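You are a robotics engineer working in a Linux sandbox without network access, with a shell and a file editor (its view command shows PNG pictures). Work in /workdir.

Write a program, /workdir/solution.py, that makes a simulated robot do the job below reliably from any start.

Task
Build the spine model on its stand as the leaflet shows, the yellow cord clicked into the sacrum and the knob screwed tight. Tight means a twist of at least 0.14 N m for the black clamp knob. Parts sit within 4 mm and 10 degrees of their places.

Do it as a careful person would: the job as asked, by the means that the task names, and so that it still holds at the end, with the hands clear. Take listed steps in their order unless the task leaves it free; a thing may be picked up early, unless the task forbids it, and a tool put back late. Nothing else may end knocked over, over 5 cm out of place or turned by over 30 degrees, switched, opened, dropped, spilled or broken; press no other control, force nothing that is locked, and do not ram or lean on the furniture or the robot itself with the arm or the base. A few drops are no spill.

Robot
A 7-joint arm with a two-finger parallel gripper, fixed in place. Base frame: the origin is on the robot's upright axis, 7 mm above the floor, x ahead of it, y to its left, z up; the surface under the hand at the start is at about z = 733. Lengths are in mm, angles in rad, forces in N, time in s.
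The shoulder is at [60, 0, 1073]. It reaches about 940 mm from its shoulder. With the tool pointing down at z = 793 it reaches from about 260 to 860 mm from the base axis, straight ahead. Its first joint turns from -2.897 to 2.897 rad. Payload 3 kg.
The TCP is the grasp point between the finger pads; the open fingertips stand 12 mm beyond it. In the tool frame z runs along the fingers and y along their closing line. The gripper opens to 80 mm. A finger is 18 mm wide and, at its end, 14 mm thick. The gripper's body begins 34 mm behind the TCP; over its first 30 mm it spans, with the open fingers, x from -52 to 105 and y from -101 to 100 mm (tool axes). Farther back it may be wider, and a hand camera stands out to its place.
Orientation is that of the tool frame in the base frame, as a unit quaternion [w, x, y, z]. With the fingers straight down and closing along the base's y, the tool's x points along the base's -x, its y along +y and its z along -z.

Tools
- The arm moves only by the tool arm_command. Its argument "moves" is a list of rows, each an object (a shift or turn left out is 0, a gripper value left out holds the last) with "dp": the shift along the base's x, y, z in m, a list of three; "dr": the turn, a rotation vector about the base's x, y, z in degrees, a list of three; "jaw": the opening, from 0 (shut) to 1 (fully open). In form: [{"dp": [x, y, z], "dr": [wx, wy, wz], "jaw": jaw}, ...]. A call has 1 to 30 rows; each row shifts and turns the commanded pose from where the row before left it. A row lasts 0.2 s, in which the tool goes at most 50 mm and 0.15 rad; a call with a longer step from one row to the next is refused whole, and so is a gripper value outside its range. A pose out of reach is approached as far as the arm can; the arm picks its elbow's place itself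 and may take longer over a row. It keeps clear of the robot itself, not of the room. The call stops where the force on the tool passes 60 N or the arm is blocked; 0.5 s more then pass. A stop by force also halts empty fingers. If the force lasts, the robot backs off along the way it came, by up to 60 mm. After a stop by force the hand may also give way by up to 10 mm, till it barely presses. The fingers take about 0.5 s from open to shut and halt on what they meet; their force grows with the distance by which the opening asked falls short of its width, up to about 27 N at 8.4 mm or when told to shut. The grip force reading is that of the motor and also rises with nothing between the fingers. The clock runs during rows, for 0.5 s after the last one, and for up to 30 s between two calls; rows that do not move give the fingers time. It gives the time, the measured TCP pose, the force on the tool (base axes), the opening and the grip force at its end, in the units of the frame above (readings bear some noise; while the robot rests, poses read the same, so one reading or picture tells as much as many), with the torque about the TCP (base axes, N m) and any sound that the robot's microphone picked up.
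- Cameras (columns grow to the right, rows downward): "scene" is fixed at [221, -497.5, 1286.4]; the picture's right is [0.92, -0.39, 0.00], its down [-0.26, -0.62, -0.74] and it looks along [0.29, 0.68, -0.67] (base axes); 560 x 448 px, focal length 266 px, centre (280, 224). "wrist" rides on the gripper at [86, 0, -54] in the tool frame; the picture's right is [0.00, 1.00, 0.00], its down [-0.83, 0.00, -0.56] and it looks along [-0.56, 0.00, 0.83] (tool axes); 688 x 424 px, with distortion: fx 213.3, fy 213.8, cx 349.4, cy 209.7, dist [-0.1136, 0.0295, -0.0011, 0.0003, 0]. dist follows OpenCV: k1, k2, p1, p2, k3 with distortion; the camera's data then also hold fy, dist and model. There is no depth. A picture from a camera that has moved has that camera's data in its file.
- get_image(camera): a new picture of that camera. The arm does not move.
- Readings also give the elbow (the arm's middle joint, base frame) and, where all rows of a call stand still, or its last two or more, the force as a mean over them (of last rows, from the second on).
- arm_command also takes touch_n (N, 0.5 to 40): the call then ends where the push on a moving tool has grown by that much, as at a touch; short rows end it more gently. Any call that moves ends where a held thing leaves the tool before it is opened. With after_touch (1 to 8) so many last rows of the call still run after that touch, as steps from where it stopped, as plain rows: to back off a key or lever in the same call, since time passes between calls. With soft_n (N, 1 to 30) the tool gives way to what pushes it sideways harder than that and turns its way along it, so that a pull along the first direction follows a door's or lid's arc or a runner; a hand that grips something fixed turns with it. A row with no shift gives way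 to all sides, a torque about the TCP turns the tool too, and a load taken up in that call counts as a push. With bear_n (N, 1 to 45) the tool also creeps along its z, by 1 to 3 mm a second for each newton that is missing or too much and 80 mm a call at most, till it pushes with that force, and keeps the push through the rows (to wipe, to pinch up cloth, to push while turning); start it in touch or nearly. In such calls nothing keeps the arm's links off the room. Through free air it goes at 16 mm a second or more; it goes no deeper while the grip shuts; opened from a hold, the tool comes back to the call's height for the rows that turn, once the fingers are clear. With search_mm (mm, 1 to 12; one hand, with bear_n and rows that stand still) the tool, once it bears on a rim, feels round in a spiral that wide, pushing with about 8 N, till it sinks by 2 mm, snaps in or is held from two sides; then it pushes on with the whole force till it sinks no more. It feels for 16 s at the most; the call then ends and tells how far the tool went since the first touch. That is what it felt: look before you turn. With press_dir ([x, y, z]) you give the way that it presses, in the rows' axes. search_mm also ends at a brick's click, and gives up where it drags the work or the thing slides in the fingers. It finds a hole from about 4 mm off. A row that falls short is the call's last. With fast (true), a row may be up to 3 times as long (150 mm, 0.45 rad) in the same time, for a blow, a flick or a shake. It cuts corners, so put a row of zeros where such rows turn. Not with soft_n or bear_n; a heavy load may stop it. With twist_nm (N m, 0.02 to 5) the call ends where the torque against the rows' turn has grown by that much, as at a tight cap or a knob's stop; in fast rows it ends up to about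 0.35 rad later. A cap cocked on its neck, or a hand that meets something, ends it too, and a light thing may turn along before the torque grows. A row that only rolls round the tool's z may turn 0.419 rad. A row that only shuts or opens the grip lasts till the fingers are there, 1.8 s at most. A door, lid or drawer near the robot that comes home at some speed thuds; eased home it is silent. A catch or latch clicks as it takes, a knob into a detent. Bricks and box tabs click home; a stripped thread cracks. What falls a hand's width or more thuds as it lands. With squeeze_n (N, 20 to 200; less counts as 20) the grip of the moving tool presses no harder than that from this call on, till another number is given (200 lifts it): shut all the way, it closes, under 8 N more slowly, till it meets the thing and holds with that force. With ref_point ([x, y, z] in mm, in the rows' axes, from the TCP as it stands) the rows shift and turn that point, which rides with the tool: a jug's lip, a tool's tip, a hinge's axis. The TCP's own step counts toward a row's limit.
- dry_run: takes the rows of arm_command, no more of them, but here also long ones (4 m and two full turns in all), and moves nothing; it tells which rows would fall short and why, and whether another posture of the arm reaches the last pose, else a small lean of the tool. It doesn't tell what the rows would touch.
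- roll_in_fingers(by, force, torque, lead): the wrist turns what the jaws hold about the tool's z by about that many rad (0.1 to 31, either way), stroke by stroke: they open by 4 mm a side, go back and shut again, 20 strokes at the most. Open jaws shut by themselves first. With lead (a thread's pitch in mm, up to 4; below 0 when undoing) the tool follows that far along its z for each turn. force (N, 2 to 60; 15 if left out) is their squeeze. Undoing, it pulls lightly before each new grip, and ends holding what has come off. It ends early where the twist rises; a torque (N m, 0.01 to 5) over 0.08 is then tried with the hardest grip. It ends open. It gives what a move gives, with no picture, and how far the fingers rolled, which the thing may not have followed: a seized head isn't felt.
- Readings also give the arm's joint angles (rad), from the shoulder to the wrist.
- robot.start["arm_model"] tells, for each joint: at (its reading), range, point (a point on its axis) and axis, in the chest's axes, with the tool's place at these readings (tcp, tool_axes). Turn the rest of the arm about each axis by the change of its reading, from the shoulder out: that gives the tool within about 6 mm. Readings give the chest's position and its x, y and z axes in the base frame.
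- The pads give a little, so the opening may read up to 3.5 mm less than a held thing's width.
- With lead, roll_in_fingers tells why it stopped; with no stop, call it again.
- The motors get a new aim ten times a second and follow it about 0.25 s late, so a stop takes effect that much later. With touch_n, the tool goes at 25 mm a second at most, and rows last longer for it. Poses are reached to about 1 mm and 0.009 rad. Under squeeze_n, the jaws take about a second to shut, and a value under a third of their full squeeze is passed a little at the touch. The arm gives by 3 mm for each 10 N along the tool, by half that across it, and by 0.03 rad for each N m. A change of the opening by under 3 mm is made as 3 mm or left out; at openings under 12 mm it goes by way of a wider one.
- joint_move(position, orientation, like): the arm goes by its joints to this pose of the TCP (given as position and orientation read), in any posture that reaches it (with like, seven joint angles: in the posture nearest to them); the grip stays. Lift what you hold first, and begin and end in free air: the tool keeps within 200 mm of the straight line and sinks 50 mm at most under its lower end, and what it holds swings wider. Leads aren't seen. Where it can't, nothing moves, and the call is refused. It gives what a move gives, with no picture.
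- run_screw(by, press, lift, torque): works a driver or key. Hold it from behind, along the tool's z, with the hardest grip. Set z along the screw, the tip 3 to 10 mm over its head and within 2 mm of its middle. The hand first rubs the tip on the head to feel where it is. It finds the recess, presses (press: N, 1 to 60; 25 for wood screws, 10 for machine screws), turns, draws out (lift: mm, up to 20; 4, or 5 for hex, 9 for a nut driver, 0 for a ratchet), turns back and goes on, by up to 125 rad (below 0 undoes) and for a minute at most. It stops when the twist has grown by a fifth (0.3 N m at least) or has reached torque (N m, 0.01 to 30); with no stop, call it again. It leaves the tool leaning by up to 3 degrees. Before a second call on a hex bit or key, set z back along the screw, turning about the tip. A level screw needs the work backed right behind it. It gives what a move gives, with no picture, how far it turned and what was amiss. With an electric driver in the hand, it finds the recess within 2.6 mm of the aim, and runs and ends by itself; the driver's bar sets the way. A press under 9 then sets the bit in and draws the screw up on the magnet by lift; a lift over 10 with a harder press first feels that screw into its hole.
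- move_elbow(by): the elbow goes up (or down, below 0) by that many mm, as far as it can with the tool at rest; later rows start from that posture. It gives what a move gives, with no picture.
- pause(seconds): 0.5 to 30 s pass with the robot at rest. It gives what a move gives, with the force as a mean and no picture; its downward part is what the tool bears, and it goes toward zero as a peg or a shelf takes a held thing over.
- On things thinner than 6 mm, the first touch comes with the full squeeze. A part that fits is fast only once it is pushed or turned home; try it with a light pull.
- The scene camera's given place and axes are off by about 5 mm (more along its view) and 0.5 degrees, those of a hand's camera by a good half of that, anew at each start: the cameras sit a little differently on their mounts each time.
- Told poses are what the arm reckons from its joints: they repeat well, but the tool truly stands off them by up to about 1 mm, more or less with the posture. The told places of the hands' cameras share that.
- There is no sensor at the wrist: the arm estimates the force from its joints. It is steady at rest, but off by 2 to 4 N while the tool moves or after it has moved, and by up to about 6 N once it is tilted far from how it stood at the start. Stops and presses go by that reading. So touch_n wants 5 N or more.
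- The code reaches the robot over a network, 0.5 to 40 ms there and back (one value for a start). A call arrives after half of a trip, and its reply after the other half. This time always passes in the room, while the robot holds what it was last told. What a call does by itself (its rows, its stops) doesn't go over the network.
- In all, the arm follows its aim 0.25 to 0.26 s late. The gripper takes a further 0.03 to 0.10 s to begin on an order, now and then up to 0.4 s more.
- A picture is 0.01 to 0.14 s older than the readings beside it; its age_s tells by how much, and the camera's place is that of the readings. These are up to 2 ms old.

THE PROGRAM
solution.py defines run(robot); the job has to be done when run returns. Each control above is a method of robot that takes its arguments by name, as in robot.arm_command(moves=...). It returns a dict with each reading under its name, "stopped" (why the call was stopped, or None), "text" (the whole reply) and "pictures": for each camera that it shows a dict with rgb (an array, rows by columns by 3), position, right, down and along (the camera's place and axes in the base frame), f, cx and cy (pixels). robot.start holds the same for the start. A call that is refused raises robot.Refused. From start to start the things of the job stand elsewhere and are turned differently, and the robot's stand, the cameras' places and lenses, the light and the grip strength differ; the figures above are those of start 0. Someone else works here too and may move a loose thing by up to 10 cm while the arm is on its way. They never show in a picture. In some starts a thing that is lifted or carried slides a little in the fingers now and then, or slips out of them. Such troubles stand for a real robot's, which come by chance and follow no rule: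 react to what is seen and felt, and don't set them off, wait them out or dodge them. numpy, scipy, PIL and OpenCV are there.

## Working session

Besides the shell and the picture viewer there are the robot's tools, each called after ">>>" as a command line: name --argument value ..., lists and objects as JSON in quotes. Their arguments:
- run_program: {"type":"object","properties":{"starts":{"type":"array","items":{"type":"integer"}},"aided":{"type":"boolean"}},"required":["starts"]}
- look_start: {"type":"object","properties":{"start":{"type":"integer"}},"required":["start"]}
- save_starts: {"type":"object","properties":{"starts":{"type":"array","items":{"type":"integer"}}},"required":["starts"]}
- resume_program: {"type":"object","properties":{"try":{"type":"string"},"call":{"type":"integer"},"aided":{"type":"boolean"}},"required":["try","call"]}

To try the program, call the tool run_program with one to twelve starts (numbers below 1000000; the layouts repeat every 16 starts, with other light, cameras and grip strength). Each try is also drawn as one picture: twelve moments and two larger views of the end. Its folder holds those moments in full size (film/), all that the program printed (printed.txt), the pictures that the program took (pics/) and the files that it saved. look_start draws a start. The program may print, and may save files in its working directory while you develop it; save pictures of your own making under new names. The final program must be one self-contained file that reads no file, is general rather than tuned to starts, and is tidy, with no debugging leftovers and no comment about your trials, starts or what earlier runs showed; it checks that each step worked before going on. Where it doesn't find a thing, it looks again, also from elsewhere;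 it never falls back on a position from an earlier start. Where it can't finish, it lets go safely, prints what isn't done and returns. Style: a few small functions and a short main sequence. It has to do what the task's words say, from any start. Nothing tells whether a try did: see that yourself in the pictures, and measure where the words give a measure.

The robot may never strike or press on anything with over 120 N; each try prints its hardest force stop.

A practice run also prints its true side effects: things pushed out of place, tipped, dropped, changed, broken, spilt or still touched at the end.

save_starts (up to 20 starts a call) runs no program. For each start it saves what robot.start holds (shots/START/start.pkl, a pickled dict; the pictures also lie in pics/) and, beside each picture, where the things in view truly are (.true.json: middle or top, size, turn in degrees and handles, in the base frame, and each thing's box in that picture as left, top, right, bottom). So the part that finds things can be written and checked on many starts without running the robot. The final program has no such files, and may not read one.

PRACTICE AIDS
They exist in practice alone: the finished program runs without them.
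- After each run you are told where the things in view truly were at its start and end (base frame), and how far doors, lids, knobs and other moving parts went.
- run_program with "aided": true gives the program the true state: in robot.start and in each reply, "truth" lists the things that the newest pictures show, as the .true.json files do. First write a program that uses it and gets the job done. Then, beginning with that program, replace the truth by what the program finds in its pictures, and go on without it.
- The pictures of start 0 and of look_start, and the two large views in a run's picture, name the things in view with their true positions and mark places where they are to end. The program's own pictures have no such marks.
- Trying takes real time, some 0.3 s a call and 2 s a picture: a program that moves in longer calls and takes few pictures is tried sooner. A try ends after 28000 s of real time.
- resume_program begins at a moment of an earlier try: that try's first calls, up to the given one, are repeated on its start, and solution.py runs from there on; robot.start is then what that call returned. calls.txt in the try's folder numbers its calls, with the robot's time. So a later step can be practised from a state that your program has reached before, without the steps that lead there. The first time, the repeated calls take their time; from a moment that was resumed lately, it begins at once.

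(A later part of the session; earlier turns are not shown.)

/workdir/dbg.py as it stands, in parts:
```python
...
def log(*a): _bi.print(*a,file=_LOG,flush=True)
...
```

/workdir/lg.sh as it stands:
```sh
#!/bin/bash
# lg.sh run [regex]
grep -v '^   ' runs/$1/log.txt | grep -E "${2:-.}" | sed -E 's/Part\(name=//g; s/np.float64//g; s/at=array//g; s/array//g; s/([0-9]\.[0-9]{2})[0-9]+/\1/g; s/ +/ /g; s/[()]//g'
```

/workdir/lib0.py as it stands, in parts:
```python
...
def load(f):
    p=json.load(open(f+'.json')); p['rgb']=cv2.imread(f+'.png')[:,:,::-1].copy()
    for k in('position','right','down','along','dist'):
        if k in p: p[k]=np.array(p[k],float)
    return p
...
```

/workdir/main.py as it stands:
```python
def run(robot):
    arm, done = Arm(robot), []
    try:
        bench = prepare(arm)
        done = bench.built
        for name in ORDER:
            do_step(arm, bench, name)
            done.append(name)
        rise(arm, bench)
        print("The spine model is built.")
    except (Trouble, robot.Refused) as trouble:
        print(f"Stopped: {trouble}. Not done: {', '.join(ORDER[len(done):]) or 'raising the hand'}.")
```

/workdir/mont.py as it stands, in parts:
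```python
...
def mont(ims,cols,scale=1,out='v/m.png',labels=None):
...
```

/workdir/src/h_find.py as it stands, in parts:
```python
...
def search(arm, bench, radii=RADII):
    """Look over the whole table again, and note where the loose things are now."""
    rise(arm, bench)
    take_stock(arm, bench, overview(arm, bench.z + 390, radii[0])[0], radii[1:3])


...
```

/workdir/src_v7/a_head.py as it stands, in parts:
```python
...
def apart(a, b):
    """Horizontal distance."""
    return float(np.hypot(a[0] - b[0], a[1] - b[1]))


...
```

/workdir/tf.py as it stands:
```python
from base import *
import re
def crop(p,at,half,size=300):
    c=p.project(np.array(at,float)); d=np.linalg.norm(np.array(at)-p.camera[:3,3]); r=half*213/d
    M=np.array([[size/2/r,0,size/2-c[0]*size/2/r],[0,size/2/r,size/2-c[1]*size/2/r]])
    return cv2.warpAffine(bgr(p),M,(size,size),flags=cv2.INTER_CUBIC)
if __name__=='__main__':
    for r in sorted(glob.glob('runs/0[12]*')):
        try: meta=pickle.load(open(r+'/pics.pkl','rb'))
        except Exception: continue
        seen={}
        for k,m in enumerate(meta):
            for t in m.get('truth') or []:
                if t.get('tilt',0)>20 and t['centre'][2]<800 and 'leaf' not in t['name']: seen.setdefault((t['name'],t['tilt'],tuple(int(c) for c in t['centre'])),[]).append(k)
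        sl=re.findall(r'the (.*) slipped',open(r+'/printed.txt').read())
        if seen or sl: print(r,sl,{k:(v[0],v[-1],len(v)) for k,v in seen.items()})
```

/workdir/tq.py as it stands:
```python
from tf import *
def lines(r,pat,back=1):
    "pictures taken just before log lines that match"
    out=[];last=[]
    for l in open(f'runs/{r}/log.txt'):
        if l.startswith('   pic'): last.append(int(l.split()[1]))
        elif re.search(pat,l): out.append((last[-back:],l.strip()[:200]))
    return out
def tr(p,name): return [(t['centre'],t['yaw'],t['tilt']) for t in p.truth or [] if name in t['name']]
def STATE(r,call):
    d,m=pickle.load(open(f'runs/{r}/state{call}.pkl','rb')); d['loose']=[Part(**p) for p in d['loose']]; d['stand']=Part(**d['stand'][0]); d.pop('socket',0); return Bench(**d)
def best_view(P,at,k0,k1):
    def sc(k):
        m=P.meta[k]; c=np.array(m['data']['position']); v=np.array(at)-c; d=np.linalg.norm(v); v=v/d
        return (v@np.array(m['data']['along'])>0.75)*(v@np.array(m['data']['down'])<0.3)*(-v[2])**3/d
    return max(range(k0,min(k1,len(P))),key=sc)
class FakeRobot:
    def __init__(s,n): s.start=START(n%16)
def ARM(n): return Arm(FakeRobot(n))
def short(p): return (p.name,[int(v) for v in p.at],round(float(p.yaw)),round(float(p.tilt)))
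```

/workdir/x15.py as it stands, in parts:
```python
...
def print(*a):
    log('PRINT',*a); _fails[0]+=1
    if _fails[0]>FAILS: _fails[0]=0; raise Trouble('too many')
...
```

```bash
cd /workdir && grep -A22 "^DRAW" runs/046_start103/log.txt | grep -E "w [0-9]\.[0-9] " | cut -c1-90 | head -3; ./lg.sh 046_start108 | awk '/slipped/{f=1} f' | grep -E "^(look_at|parts|lying|letters|grip|down)" | head -7 | cut -c1-200;  ./lg.sh 046_start104 | awk '/L2 slipped/{f=1} f' | grep -E "^(look_at|parts|lying|grip|down)" | head -12 | cut -c1-200; cat > tb6.py <<'E'
from tq import *
ims=[]
for r,nm,pat in (('046_start108','black tipped','T12 slipped'),('046_start104','blue','L2 slipped')):
    P=RUN(r); k0=lines(r,pat)[0][0][0]; at=[x for k in range(k0+1,k0+25) for x in tr(P[k],nm)][-1]; print(at)
    k=best_view(P,at[0],k0+5,k0+40)
    ims+=[crop(P[j],at[0],110,330) for j in (k,k0+6,k0+7)]
mont(ims,3)
D=[]
for f in glob.glob('runs/04[56]*/log.txt')+glob.glob('runs/029*/log.txt'):
    w0=None
    for l in open(f):
        if l.startswith('grip '): m=re.match(r'grip (\D+\d*) ([\d.]+) ',l); nm,w0=m[1],float(m[2])
        elif l.startswith('   >'): w=float(re.search(r' w ([\d.]+)',l)[1])
        elif l.startswith('feed') and w0: D.append((round(w-w0,1),nm,f[-12:-8])); w0=None
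D.sort(); print(len(D),D[:16],D[-5:])
E
python3 tb6.py
```

```text
   > 62 110.9 (104) [676.7, -64.2, 830.2] F [-3.4, 0.8, 0.2] Mz 0.11 w 6.3 q [ 1.01  0.99 
   > 63 114.6 (110) [630.7, -60.2, 829.7] F [-0.8, 1.2, -1.4] Mz 0.2 w 6.3 q [ 1.15  0.99 
parts ['T12', 'knob'] ['vertebra', [699.62, -34.77, 779.47], yaw=0.0, tilt=0.0]
lying T12 32.04 61.69 -463 -304
look_at 'T12', [620.83, 42.12, 763.93], yaw=56.37, tilt=0.0 'T12', [621. , 43.94, 763.93], yaw=222.0, tilt=0.0
parts ['T12', 'knob'] ['vertebra', [702.08, -39.85, 779.47], yaw=0.0, tilt=0.0]
letters 1.00
look_at 'T12', [620.04, 41.74, 763.93], yaw=229.32, tilt=0.0 'T12', [621.24, 43.91, 738.68], yaw=398.57, tilt=-180
parts ['T12', 'knob'] ['vertebra', [701.5 , -39.88, 779.47], yaw=0.0, tilt=0.0]
parts ['T12', 'L1', 'grey', 'grey', 'knob'] ['vertebra', [687.2 , 36.53, 768.2 ], yaw=0.0, tilt=0.0, 'vertebra', [238.3, 193.3, 768.2], yaw=0.0, tilt=0.0]
parts ['T12', 'L1', 'grey', 'grey', 'knob'] ['vertebra', [686.82, 36.12, 768.2 ], yaw=0.0, tilt=0.0]
parts ['T12', 'T12', 'L1', 'grey', 'grey', 'knob'] []
look_at 'T12', [636.63, 254.88, 768.2 ], yaw=160.66, tilt=0.0 'T12', [637.03, 256.09, 768.2 ], yaw=160.74, tilt=0.0
lying T12 86.34 49.93 -403 -124
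look_at 'T12', [679.34, 34.64, 768.2 ], yaw=20.48, tilt=0.0 None
parts ['T12', 'T12', 'L1', 'grey', 'grey', 'knob'] ['vertebra', [1120. , -564. , 768.2], yaw=0.0, tilt=0.0]
look_at 'T12', [636.57, 254.21, 768.2 ], yaw=162.59, tilt=0.0 'T12', [637. , 255.97, 768.2 ], yaw=160.29, tilt=0.0
lying T12 26.03 114.29 -518 -92
look_at 'T12', [677.74, 34.65, 768.2 ], yaw=24.17, tilt=0.0 None
look_at 'L1', [453.42, 452.04, 768.2 ], yaw=51.25, tilt=0.0 'L1', [453.22, 453.35, 768.2 ], yaw=52.80, tilt=0.0
parts ['T12', 'L1', 'grey', 'grey', 'knob'] ['vertebra', [1051.65, 27.29, 768.2 ], yaw=0.0, tilt=0.0, 'vertebra', [688. , 34.8, 768.2], yaw=0.0, tilt=0.0]
([633.0, 22.0, 758.0], 43.0, 150)
([669.0, 27.0, 773.0], -142.0, 90)
368 [(-2.2, 'grey disc', 't113'), (-1.5, 'grey disc', 't102'), (-0.8, 'grey disc', 'rt80'), (-0.8, 'red disc', 't106'), (-0.7, 'grey disc', 't105'), (-0.6, 'L5', 't104'), (-0.6, 'grey disc', 'rt91'), (-0.6, 'grey disc', 'rt95'), (-0.5, 'grey disc', 't100'), (-0.4, 'grey disc', 'rt89'), (-0.3, 'L2', 'rt91'), (-0.3, 'L2', 'rt94'), (-0.3, 'L3', 't110'), (-0.3, 'L4', 't100'), (-0.3, 'L4', 't104'), (-0.3, 'L5', 'rt91')] [(0.2, 'sacrum', 'rt99'), (0.3, 'L3', 'rt97'), (0.3, 'L5', 'rt90'), (0.3, 'sacrum', 'rt83'), (0.3, 'sacrum', 't106')]
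```

View /workdir/v/m.png

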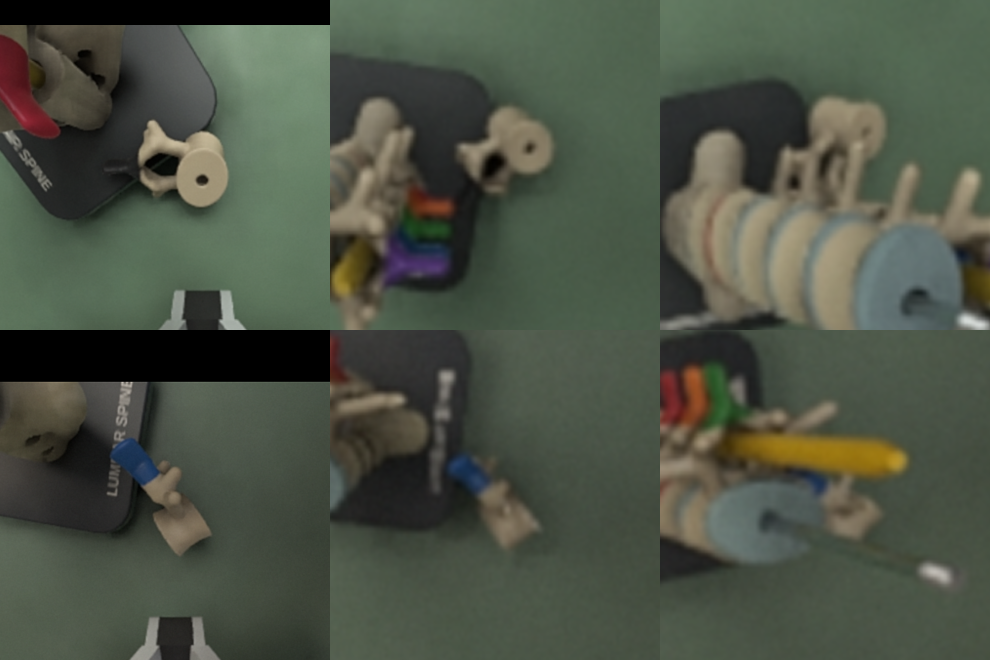

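```bash
cd /workdir && cat x15.py && python3 - <<'E'
from tq import *
# where were the parts when they slipped
for f in sorted(glob.glob('runs/04[56]*/log.txt')+glob.glob('runs/02[49]*/log.txt')):
    tip=pickle.load(open(f[:-7]+'bench.pkl','rb'))['tip'] if glob.glob(f[:-7]+'bench.pkl') else None; nm=None
    for l in open(f):
        if l.startswith('grip '): nm=l[5:9]
        if 'left the tool' in l:
            at=np.array(eval(re.search(r'\[.*?\]',l)[0])); print(f[-11:-8],nm,round(apart(at,tip)),round(at[2]-tip[2]),re.search(r' w ([\d.]+)',l)[1],end='; ')
E
```

```text
_S=int(os.getcwd().split('start')[-1]); _rng=np.random.default_rng(_S+SEED); _dropped=set(); _put_on=put_on
def _truth(arm,name=None):
    if name: return [(t['centre'],int(t['yaw']),t['tilt']) for t in arm.reply.get('truth') or [] if name in t['name']]
    arm.picture(); return [(t['name'][:8],[int(c) for c in t['centre']],int(t['yaw']),t['tilt']) for t in _TRUTH['t'] or [] if t['tilt']>3 and 'leaf' not in t['name']]
def put_on(arm,bench,hold):
    key=len(bench.built),hold.part.name
    if key not in _dropped and hold.part.name=='cord' and 'leancord' in DROP:
        _dropped.add(key)
        def poses():
            for _ in range(200):
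                a=_rng.uniform(0,360); foot=bench.stand.at+turn('z',a)@[0,-_rng.uniform(110,190),0]+UP*15
                R=turn('z',a)@turn('x',-_rng.uniform(12,25))@turn('z',_rng.uniform(0,360))
                yield pose_of(foot+R[:,2]*bench.length('cord'),R)@hold.grip
        go_to(arm,bench,poses()); arm.jaws(80); arm.shift(UP*60); arm.jaws(0); log('DROPPED',hold.part.name,arm.pose[:3,3].round(),_truth(arm)); check_grip(arm,hold)
    if key not in _dropped and hold.part.name in DROP:
        _dropped.add(key); spot=free_spots(arm,bench,bench.posts(),np.array([600,200,0.]))[0]; az=bearing(spot-arm.chain.shoulder)
        h=HIGH+(200 if hold.part.name=='cord' else 0)
        go_to(arm,bench,(hand_pose(spot+UP*h,az+_rng.uniform(-60,60),np.clip(lean_of(arm.pose)+_rng.uniform(-1,1)*TILT,-50,65))@pose_of(0*UP,turn('x',_rng.uniform(-1,1)*TILT)) for _ in range(30)))
        arm.jaws(80); arm.jaws(0); log('DROPPED',hold.part.name,arm.pose[:3,3].round(),_truth(arm)); check_grip(arm,hold)
    _put_on(arm,bench,hold)
_feed=feed
def feed(arm,bench,hold,*a):
    if hold.part.name=='cord':
        arm.picture(); log('CORD',[(t['centre'],t['yaw'],t['tilt']) for t in _TRUTH['t'] or [] if 'cord' in t['name']],place(arm.pose,hold.in_tool(UP*-bench.length('cord')/2)),bench.socket)
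    _feed(arm,bench,hold,*a)
_fails=[0]
def print(*a):
    log('PRINT',*a); _fails[0]+=1
    if _fails[0]>FAILS: _fails[0]=0; raise Trouble('too many')
def _lay(arm,bench,name,goals):
    part=find(arm,bench,name); key=part.kind,part.tilt; old=RIGHTING.get(key); RIGHTING[key]=goals; g=GRIPS[part.kind]; GRIPS[part.kind]=FALLEN_GRIPS[part.kind,-180]
    hold=plan_righting(arm,bench,part,bench.posts(without=part)); GRIPS[part.kind]=g; RIGHTING[key]=old or []
    if hold: pick_up(arm,bench,hold); hold.opening=lambda m: 80; put_down(arm,bench,hold)
    log('LAID',name,bool(hold),_truth(arm))
def run(robot):
    arm=Arm(robot); bench=prepare(arm); draw_stand_in(arm,bench)
    ORDER[:]=[ORDER[i] for i in STEPS]+[n for i,n in enumerate(ORDER) if i not in STEPS]
    for name in list(ORDER[:len(STEPS)]):
        _fails[0]=0
        try:
            for goals in LAY.get(name,[]): _lay(arm,bench,name,goals)
            do_step(arm,bench,name); bench.built.append(name); log('DONE',name,_truth(arm))
        except Trouble as t:
            log('FAILED',name,t,_truth(arm)); ORDER.append(ORDER.pop(len(bench.built)))
            if name=='sacrum': break
t80 L5 5 558 -217 2.0; t92 cord 223 178 0.0; t94 L1 4 228 27 0.0; 104 grey 334 -216 0.0; 110 L2 4 240 -94 0.0; 113 cord 185 -23 0.0; 113 grey 7 -26 5.4; 
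```

```bash
cd /workdir && grep -l "locate_lying\|examine" t*.py | xargs ls -t | head -3 | xargs tail -n 30 | cut -c1-260
```

```text
==> t3.py <==
from tz8 import *
for r,n in (('030_start94',5),('033_start9',3),('034_start0',9),('034_start9',5)):
    P=RUN(r); b=B(r)
    for ks,l in lines(r,'^lying (L1|T12|vert)')[:n]:
        p=P[ks[0]]; T=min((t for t in p.truth if 'vert' in t['name']),key=lambda t:apart(t['centre'],p.camera[:3,3]))
        f=locate_lying(b,p,Part('vertebra',p.camera[:3,3])); print(r,int(p.camera[2,3]-b.z),int(T['centre'][2]-b.z),T['tilt'],f and ((b.middle(f)-[*T['centre'][:2],b.z]).round(),round(wrap(f.yaw-T['yaw']))))

==> t6.py <==
from tz8 import *
for r in sorted(glob.glob('runs/02[678]*')+glob.glob('runs/032*')):
    r=r[5:]; P=RUN(r); b=B(r); out=[]
    for (ks,l) in lines(r,'^lying (cord|knob|sacrum)')[:6]:
        p=P[ks[0]]; n=l.split()[1]; T=tr(p,n)
        f=locate_flat_cord(b,p,p.camera[:3,3]) if n=='cord' else locate_lying(b,p,Part(n,p.camera[:3,3])); print(r,n,np.array([float(v) for v in l.split()[2:]]),np.array(L[-1][1+(n!='cord'):]),T and T[0][1:],f and T and (b.middle(f)-T[0][0],round(wrap(f.yaw)))
r='032_start5'; P=RUN(r); ks=lines(r,'^parts',6)[-1][0]; mont([crop(P[k],[355,-92,758],90) for k in ks[:4]],4)

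==> tr6.py <==
from tq import *
import base
def plan(b,part,n):
    arm=ARM(n); t0=time.time()
    for pl in (plan_fitting,plan_righting,plan_fetching):
        t0=time.time(); h=pl(arm,b,part,b.posts(without=part))
        print('  ',pl.__name__,'%.1fs'%(time.time()-t0),h and (h.margin,round(h.width),h.grip[:3,3],round(lean_of(h.to_part.poses[0])),round(lean_of(h.to_goal.poses[0])),round(h.to_part.cost,1),round(h.to_goal.cost,1),h.goal and short(h.goal)))
def case(r,call,name,i,n):
    b=STATE(r,call); P=RUN(r); x=lines(r,"^look_at Part.name='%s"%name)[i]; at=np.array(eval(re.findall(r'array\((\[.*?\])',x[1])[0]))
    if name=='cord': at=at-turn('z',float(re.findall(r'yaw=np.float64\((.*?)\)',x[1])[0]))@[0,110,0]
    b.loose=[p for p in b.loose if apart(b.middle(p),at)>25 and p.name!=name]; f=examine(b,P[x[0][0]],Part(name,at),False); print(r,f and short(f))
    if f: b.loose.append(f); plan(b,f,n)
    return b,f
if __name__=='__main__':
  case('026_start10',1718,'L5',2,10)
  case('026_start10',1179,'cord',1,10)
  b,f=case('026_start0',102,'sacrum',1,0)
  for nm,tilt,h in (('sacrum',-90,28),('knob',-90,14),('knob',-180,9),('vertebra',90,18)):
    b.loose[-1]=f=b.centred(nm,np.array([520,420,b.z+h]),30,tilt); print(short(f)); plan(b,f,0)
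```

```bash
cd /workdir && wc -l src/*.py main.py && cat src/i_hold.py
```

```text
   103 src/a_head.py
   104 src/b_kin.py
   258 src/c_vis.py
    71 src/d_arm.py
   456 src/e_bench.py
   146 src/f_plan.py
   134 src/g_survey.py
   129 src/h_find.py
   312 src/i_hold.py
   334 src/j_fit.py
    12 main.py
  2059 total
# ---------------------------------------------------------------- taking hold

PAD = 7.5           # from the TCP on to where the pads meet a part
GUIDE_LEAN = -50    # leaning this far, the hand can follow a part all the way down the rod
FLAT_LEAN = 65      # and so it can leaning this far the other way, with the camera on top
UPRIGHT_DEPTH = 28  # how far under the rod's tip an upright hand can bring a part's top
# The point between the pads in the part's frame, the hand's yaws, the width beyond the oval's
# and a cost. The first grip fits the part; the others only serve to move it on the table.
GRIPS = {"disc": [((0, 0, -3), (90,), 2, 1), ((0, 0, -3), (0,), 1, 0),
                  ((0, 0, -3), (11, -11, 80, -80, 22, -22, 70, -70), 1, 4), ((0, 0, -3), (34, -34, 58, -58, 46, -46), 1, 6)],
         "vertebra": [((0, 0, -9), (90,), -1, 1), ((0, 0, -14), (90, -90), -1, 0),
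                      ((0, 0, -14), (75, -75, 105, -105), -1, 3), ((0, 0, -3), (90, -90), 0, 4),
                      ((3, 13, -10), (-28, 152), 26, 6), ((-3, 13, -10), (28, -152), 26, 6)],
         "sacrum": [((0, 11.3, -7), (0, 180), 20, 1), ((0, 11.3, -16), (0, 180), 20, 0)],
         "cord": [((0, 0, -23), (90, 75, 105), 0, 0)],
         "knob": [((0, 0, -8.5), range(0, 360, 45), 0.6, 0)]}
LEANS = (0, 5, -5, 12, -12, 22, -22, 32, -32, 40, 45, 50)
FITTING_LEANS = {"disc": (0, -10, 10, -20), "vertebra": (0, -12, 12, -24, 24, -36), "cord": LEANS,
                 "sacrum": (GUIDE_LEAN, -42, FLAT_LEAN, -32, 0), "knob": (0,)}
TURNS = {"disc": (0, 180), "cord": range(0, 360, 30), "knob": range(0, 360, 45)}  # that change nothing
# By a fallen part's posture: its grips, and the tilts and heights of its middle at which
# it is let go so that it settles on the next face.
FALLEN_GRIPS = {("vertebra", -180): [((0, 0, -13), (90, -90), -1, 0), ((0, 0, -23), (90, -90), 0, 4)],
                ("vertebra", 90): [((0, 12, -14), (0, 180), 23, 0)],
                ("sacrum", -180): [((0, 11, -41), (0, 180), 19, 0)],
                ("sacrum", -90): [((0, 0, -25), (0, 180), 50, 0)],
                ("knob", -180): [((0, 0, -9), (90, -90), 0.6, 0), ((0, 0, -9), (0, 45, -45), 0.6, 0)],
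                ("knob", -90): [((0, 0, -9), (90, -90), 0.6, 0), ((0, -4, -9), (0, 180), 18, 0)],
                ("cord", -90): [((0, 0, z - 120), (90, -90), 0, abs(z) / 20) for z in (0, 45, -45, 90, -90)],
                ("cord", "leaning"): [((0, y, z - 115), (90, -90), 0, abs(z) / 20 + (4 - y) / 4)
                                      for z in (0, 35, -35, 70, -70) for y in (4, 0)]}
RIGHTING = {("vertebra", -180): [(-60, 55), (-68, 60)], ("vertebra", 90): [(45, 32)],
            ("sacrum", -180): [(-226, 38), (-134, 38)], ("sacrum", -90): [(-45, 37)],
            ("knob", -180): [(-95, 15)], ("knob", -90): [(-10, 12)], ("cord", "leaning"): [(-90, 10)]}


@dataclass
class Hold:
    """How a part is taken, and where it goes."""
    part: Part
    grip: np.ndarray    # the tool's pose in the part's frame
    width: float
    margin: float       # on either side of it, as the fingers come down
    to_part: Way
    to_goal: Way
    goal: Part = None   # the part as it is to lie, unless it goes on the stand

    def opening(self, margin):
        return min(self.width + 2 * margin, 80)

    def in_tool(self, points):
        return place(np.linalg.inv(self.grip), points)


def grips_of(part):
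    return FALLEN_GRIPS[part.posture] if part.tilt else GRIPS[part.kind]


def grip_at(point, yaw, lean):
    return hand_pose(point, yaw, lean) @ upright(UP * -PAD, 0)


def leaned(pose, degrees):
    """The tool's pose once it has leaned over about the point between the pads."""
    return pose @ pose_of(UP * PAD, turn("y", degrees)) @ upright(UP * -PAD, 0)


def lean_of(pose):
    return np.degrees(np.arctan2(pose[2, 0], -pose[2, 2]))


def too_low_by(bench, pose):
    """How far the fingertips, the hand's body, the camera or the cable's plug are too near the table."""
    corners = [(9, 0, 12), (-9, 0, 12), (0, 100, -34), (0, -100, -34), (102, 0, -57), (-53, 0, -45)]
    return max(bench.z + 2.5 - place(pose, corners)[:, 2].min(), 0)


def load_of(bench, part, grip):
    balls = np.array(BODY[part.kind]) * bench.scale
    return np.column_stack([place(np.linalg.inv(grip), balls[:, :3]), balls[:, 3]]).tolist()


def entry_pose(bench, name):
    """A part's pose where its lower end just meets the rod, or the cord's its socket."""
    return upright((bench.socket if name == "cord" else bench.tip) + UP * bench.length(name), bench.stand.yaw)


def paths_to_seat(bench, name, grip):
    """The tool's poses from where it lets a part go up to over the rod, the deepest path first."""
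    entry, length = entry_pose(bench, name) @ grip, bench.length(name)
    above = [entry, shifted(entry, UP * 22)]
    if name in ("cord", "knob"):
        return [[shifted(entry, UP * -bench.scale * (SOCKET_DEPTH if name == "cord" else 8)), *above]]
    depth = bench.tip[2] - bench.stack_top()
    top = shifted(entry, UP * -min(length + UPRIGHT_DEPTH + grip[2, 3] - 4.5, depth))
    if depth - length - UPRIGHT_DEPTH < 30:
        return [[top, *above]]
    lean = GUIDE_LEAN - lean_of(top) if lean_of(top) < FLAT_LEAN - 1 else 0
    seat = entry[2, 3] - depth + 5  # pressed home, it would turn the part under it
    return [[*(shifted(leaned(top, lean), UP * z) for z in np.linspace(seat + gap - top[2, 3], 0, 5)),
             leaned(top, lean - 3 * (lean < -1)), leaned(top, lean * 0.75), leaned(top, lean / 2), top, *above]
            for gap in (0, 12, 30, 55, 85, 125) if seat + gap < top[2, 3]] + [[top, *above]]


def times_tried(bench, grasp):
    return sum(np.linalg.norm((grasp - old)[:3, 3]) < 15 and abs(grasp[:3, 1] @ old[:3, 1]) > 0.98
               for old in bench.tried)


def plan_hold(arm, bench, part, goals, grips, leans, spins, posts):
    """The best hold that can be taken at the part and brought to a goal, or None.

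    goals gives, for a grip, the tool's paths down to the goal in order of preference."""
    best, least, scale, ways = None, np.inf, bench.scale, {}

    def way(poses, opening, load):
        key = (np.round(poses[0], 2) + 0.0).tobytes(), round(lean_of(poses[-1])), round(opening)
        if key not in ways:
            ways[key] = way_to(arm.chain, bench, poses, posts, min(opening, 80), load)
        return ways[key]

    for margin, lean, (point, yaws, extra, base) in product((12, 4), leans, grips):
        base += min(abs(lean - leans[0]) / 6, leans.index(lean) * 1.5)
        for yaw, spin in product(yaws, spins if margin == 12 or not best or best.margin < 12 else ()):
            frame = part.pose @ upright(0 * UP, spin)
            grasp = grip_at(place(frame, np.multiply(point, scale)), part.yaw + yaw + spin * (not part.tilt), lean)
            if too_low_by(bench, grasp) > 6 or best and base + best.to_goal.cost > least - 0.3:
                continue
            grasp = shifted(grasp, UP * too_low_by(bench, grasp))
            grip = np.linalg.inv(frame) @ grasp
            width = (2 * np.hypot(*grip[:2, 1] * OVAL[part.name]) + extra) * scale
            fouls_hand = part.name == "cord" and part.tilt and abs(grip[2, 2]) > 0.4
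            load, paths = load_of(bench, part, grip), [] if fouls_hand else goals(grip)
            to_part = paths and way([shifted(grasp, UP * up) for up in (0, 30, 60)], width + 2 * margin, load)
            for rank, path in enumerate(paths if to_part else []):
                cost = base + to_part.cost + 2 * rank + 6 * times_tried(bench, grasp)
                to_goal = cost < least and way(path, width + 12, load)
                if to_goal and cost + to_goal.cost < least:
                    best, least = Hold(part, grip, width, margin, to_part, to_goal), cost + to_goal.cost
    return best


def plan_fitting(arm, bench, part, posts):
    """A hold that brings a part to the stand, or None; only the cord may lie for that."""
    if part.tilt and part.posture != ("cord", -90):
        return None
    return plan_hold(arm, bench, part, lambda grip: paths_to_seat(bench, part.name, grip), grips_of(part)[:1],
                     FITTING_LEANS[part.kind], TURNS.get(part.kind, (0,)), posts)


def free_spots(arm, bench, posts, near, count=3):
    """A few places on the table within easy reach, the roomiest first."""
    spots = [np.append(arm.chain.shoulder[:2], bench.z) + turn("z", azimuth) @ [radius, 0, 0]
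             for radius in range(400, 676, 25) for azimuth in range(-80, 81, 3)]

    def room(spot):
        gaps = np.hypot(*(posts[:, :2] - spot[:2]).T) - posts[:, 2] - 70 * (posts[:, 3] > bench.z + 70)
        return min(gaps.min(), bench.inside(spot) - 20, 90) - apart(spot, near) / 40

    chosen = []
    for spot in sorted(spots, key=room, reverse=True):
        if all(apart(spot, other) > 70 for other in chosen) and (not chosen or room(spot) > 55):
            chosen.append(spot)
    return chosen[:count]


def plan_move(arm, bench, part, goal, grips, leans, posts):
    """A hold that sets a part down elsewhere on the table, or None.

    A hand that is tilted sideways backs away level, so that its upper finger tips the part over."""
    def paths(grip):
        pose = goal.pose @ grip
        short, back = too_low_by(bench, pose), pose[:3, 1] * pose[2, 1] * [-90, -90, 0]
        return [] if short > 8 else [[shifted(pose, UP * short + by) for by in (back, 0, UP * 30, UP * 60)]]

    if gap_between(bench.posts_of(goal), posts) < 10:
        return None
    hold = plan_hold(arm, bench, part, paths, grips, leans, (0,) if part.tilt else TURNS.get(part.kind, (0,)), posts)
    return hold and replace(hold, goal=goal)


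def plan_fetching(arm, bench, part, posts):
    """A hold that brings a part, as it lies, to a free place where it can be dealt with; or None."""
    if part.posture in (("cord", 0), ("cord", "leaning"), ("vertebra", 90)):
        return None
    under = bench.ground(bench.middle(part))
    for spot, spin in product(free_spots(arm, bench, posts, part.at), (0, 90, -90, 180)):
        goal = Part(part.name, place(upright(spot, spin), part.at - under), part.yaw + spin, part.tilt)
        if plan_fitting(arm, bench, goal, posts) or plan_righting(arm, bench, goal, posts):
            hold = plan_move(arm, bench, part, goal, grips_of(part), LEANS, posts)
            if hold:
                return hold
    return None


def plan_righting(arm, bench, part, posts):
    """A hold that turns a fallen part onto its next face, the hand leaning one way and then the other."""
    for tilt, height in RIGHTING.get(part.posture, []):
        grips = [grip for grip in grips_of(part) if grip[1] == grips_of(part)[0][1]]
        swing = abs(tilt - part.tilt) if 90 in grips[0][1] else 0  # else the hand tilts sideways
        leans = sorted(range(-75, 76, 5), key=lambda lean: abs(2 * abs(lean) - swing))[:24 if swing else 3]
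        spots = free_spots(arm, bench, posts, part.at, 8 if part.name == "cord" else 3)
        for spot, yaw in product(spots, (90, -90, 0, 180)):
            goal = bench.centred(part.name, spot + UP * height * bench.scale,
                                 bearing(spot - arm.chain.shoulder) + yaw, tilt)
            hold = plan_move(arm, bench, part, goal, grips, leans, posts)
            if hold:
                return hold
    return None


def plan_next(arm, bench, part):
    """What to do with a part: fit it, right it, fetch it, or at least clear a neighbour away."""
    plans = [plan_fitting, plan_righting, plan_fetching]
    failures = sum(apart(old[:3, 3], bench.middle(part)) < 25 for old in bench.tried)
    if failures % 2 or bench.tried and bench.propped(part):
        plans.reverse()
    for plan in plans:
        hold = plan(arm, bench, part, bench.posts(without=part))
        if hold:
            return hold
    for other in bench.loose:
        if other is not part and gap_between(bench.posts_of(other), bench.posts_of(part)) < 40:
            hold = look_at(arm, bench, other) and plan_fetching(arm, bench, other, bench.posts(without=other))
            if hold:
                return hold
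    raise Trouble(f"the {part.name} is out of reach")


def pick_up(arm, bench, hold):
    """Take a part and, if it is as wide as it should be, lift it clear of its neighbours."""
    part, (grasp, near, above, _) = hold.part, hold.to_part.poses
    arm.jaws(hold.opening(hold.margin))
    travel(arm, bench, hold.to_part)
    bench.tried.append(grasp)
    if not still_there(bench, arm.picture(), part, exactly=not hold.goal and not part.tilt):
        raise Trouble(f"the {part.name} has been moved")
    arm.settle(near, within=0.8)
    if not arm.line(shifted(grasp, UP), 4, touch_n=10):
        arm.line(above, 15)
        raise Trouble(f"the fingers met something beside the {part.name}")
    arm.settle(grasp)
    pose = grasp @ np.linalg.inv(hold.grip)
    arm.jaws(0)
    slip = (np.linalg.inv(grasp) @ arm.pose)[1, 3]
    hold.grip = np.linalg.inv(pose) @ shifted(arm.pose, -slip * arm.pose[:3, 1])
    log('grip', part.name, arm.opening, hold.width, hold.grip[:3, 3], round(lean_of(grasp)))
    if abs(arm.opening + 1 - hold.width) > (14 if hold.goal else 3) or arm.opening < 3:
        arm.jaws(hold.opening(hold.margin))
        arm.line(above, 15)
        raise Trouble(f"the fingers did not close on the {part.name}")
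    hold.width = arm.opening; arm.picture()
    bench.loose.remove(part)
    if part.posture == ("cord", 0):
        bench.fixed.extend(bench.posts_of(part)[1:])
    arm.load = load_of(bench, part, hold.grip)
    if not arm.shift(UP * 60, 12):
        raise Trouble(f"the {part.name} did not come up")


def check_grip(arm, hold):
    if arm.opening < 3:
        arm.load = []
        raise Trouble(f"the {hold.part.name} slipped out of the fingers")
    if arm.opening < hold.width - 6 and not hold.goal:
        raise Trouble(f"the {hold.part.name} has turned in the fingers")


def still_there(bench, picture, part, exactly):
    """Check a part's place by its outline or, where that does not show, by its colour."""
    if not exactly or not views_of([picture], part.at, 0, 0.3):
        return shows(bench, [picture], part, roughly=True)
    if part.name == "cord":
        model, values = pole_model(CORD_RADIUS * bench.scale, np.arange(16, 170, 5.0)), [*part.at, 0, 0]
    else:
        model, values = oval_model(part.name), [*part.at, part.yaw, bench.scale]
    values, share = fit_outline([picture], model, values, [0, 1], (2, 1))
    log('still', part.name, values[:3] - part.at, share)
    return share > 0.2 and apart(values, part.at) < 4.5


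def let_go(arm, hold):
    arm.jaws(hold.opening(6))
    arm.load = []


def put_down(arm, bench, hold):
    """Set the held part on the table at its goal."""
    way, goal = hold.to_goal, hold.goal
    check_grip(arm, hold)
    travel(arm, bench, way)
    arm.settle(way.poses[-2], within=0.8)
    arm.line(shifted(way.poses[-4], UP * -2), 2.5, touch_n=8)
    check_grip(arm, hold)
    log('down', goal); arm.picture()
    let_go(arm, hold)
    arm.shift(way.poses[0][:3, 3] - way.poses[-4][:3, 3], 3, touch_n=15)
    arm.shift(UP * 60, 15)
    bench.loose.append(goal)


def put_back(arm, bench, hold):
    """Return the held part to where it was taken, or else set it on whatever is under it."""
    try:
        put_down(arm, bench, replace(hold, to_goal=hold.to_part, goal=hold.part))
    finally:
        if arm.load:
            arm.shift(UP * (bench.z - arm.pose[2, 3]), 5, touch_n=8)
            let_go(arm, hold)
            arm.shift(UP * 60, 15)
```

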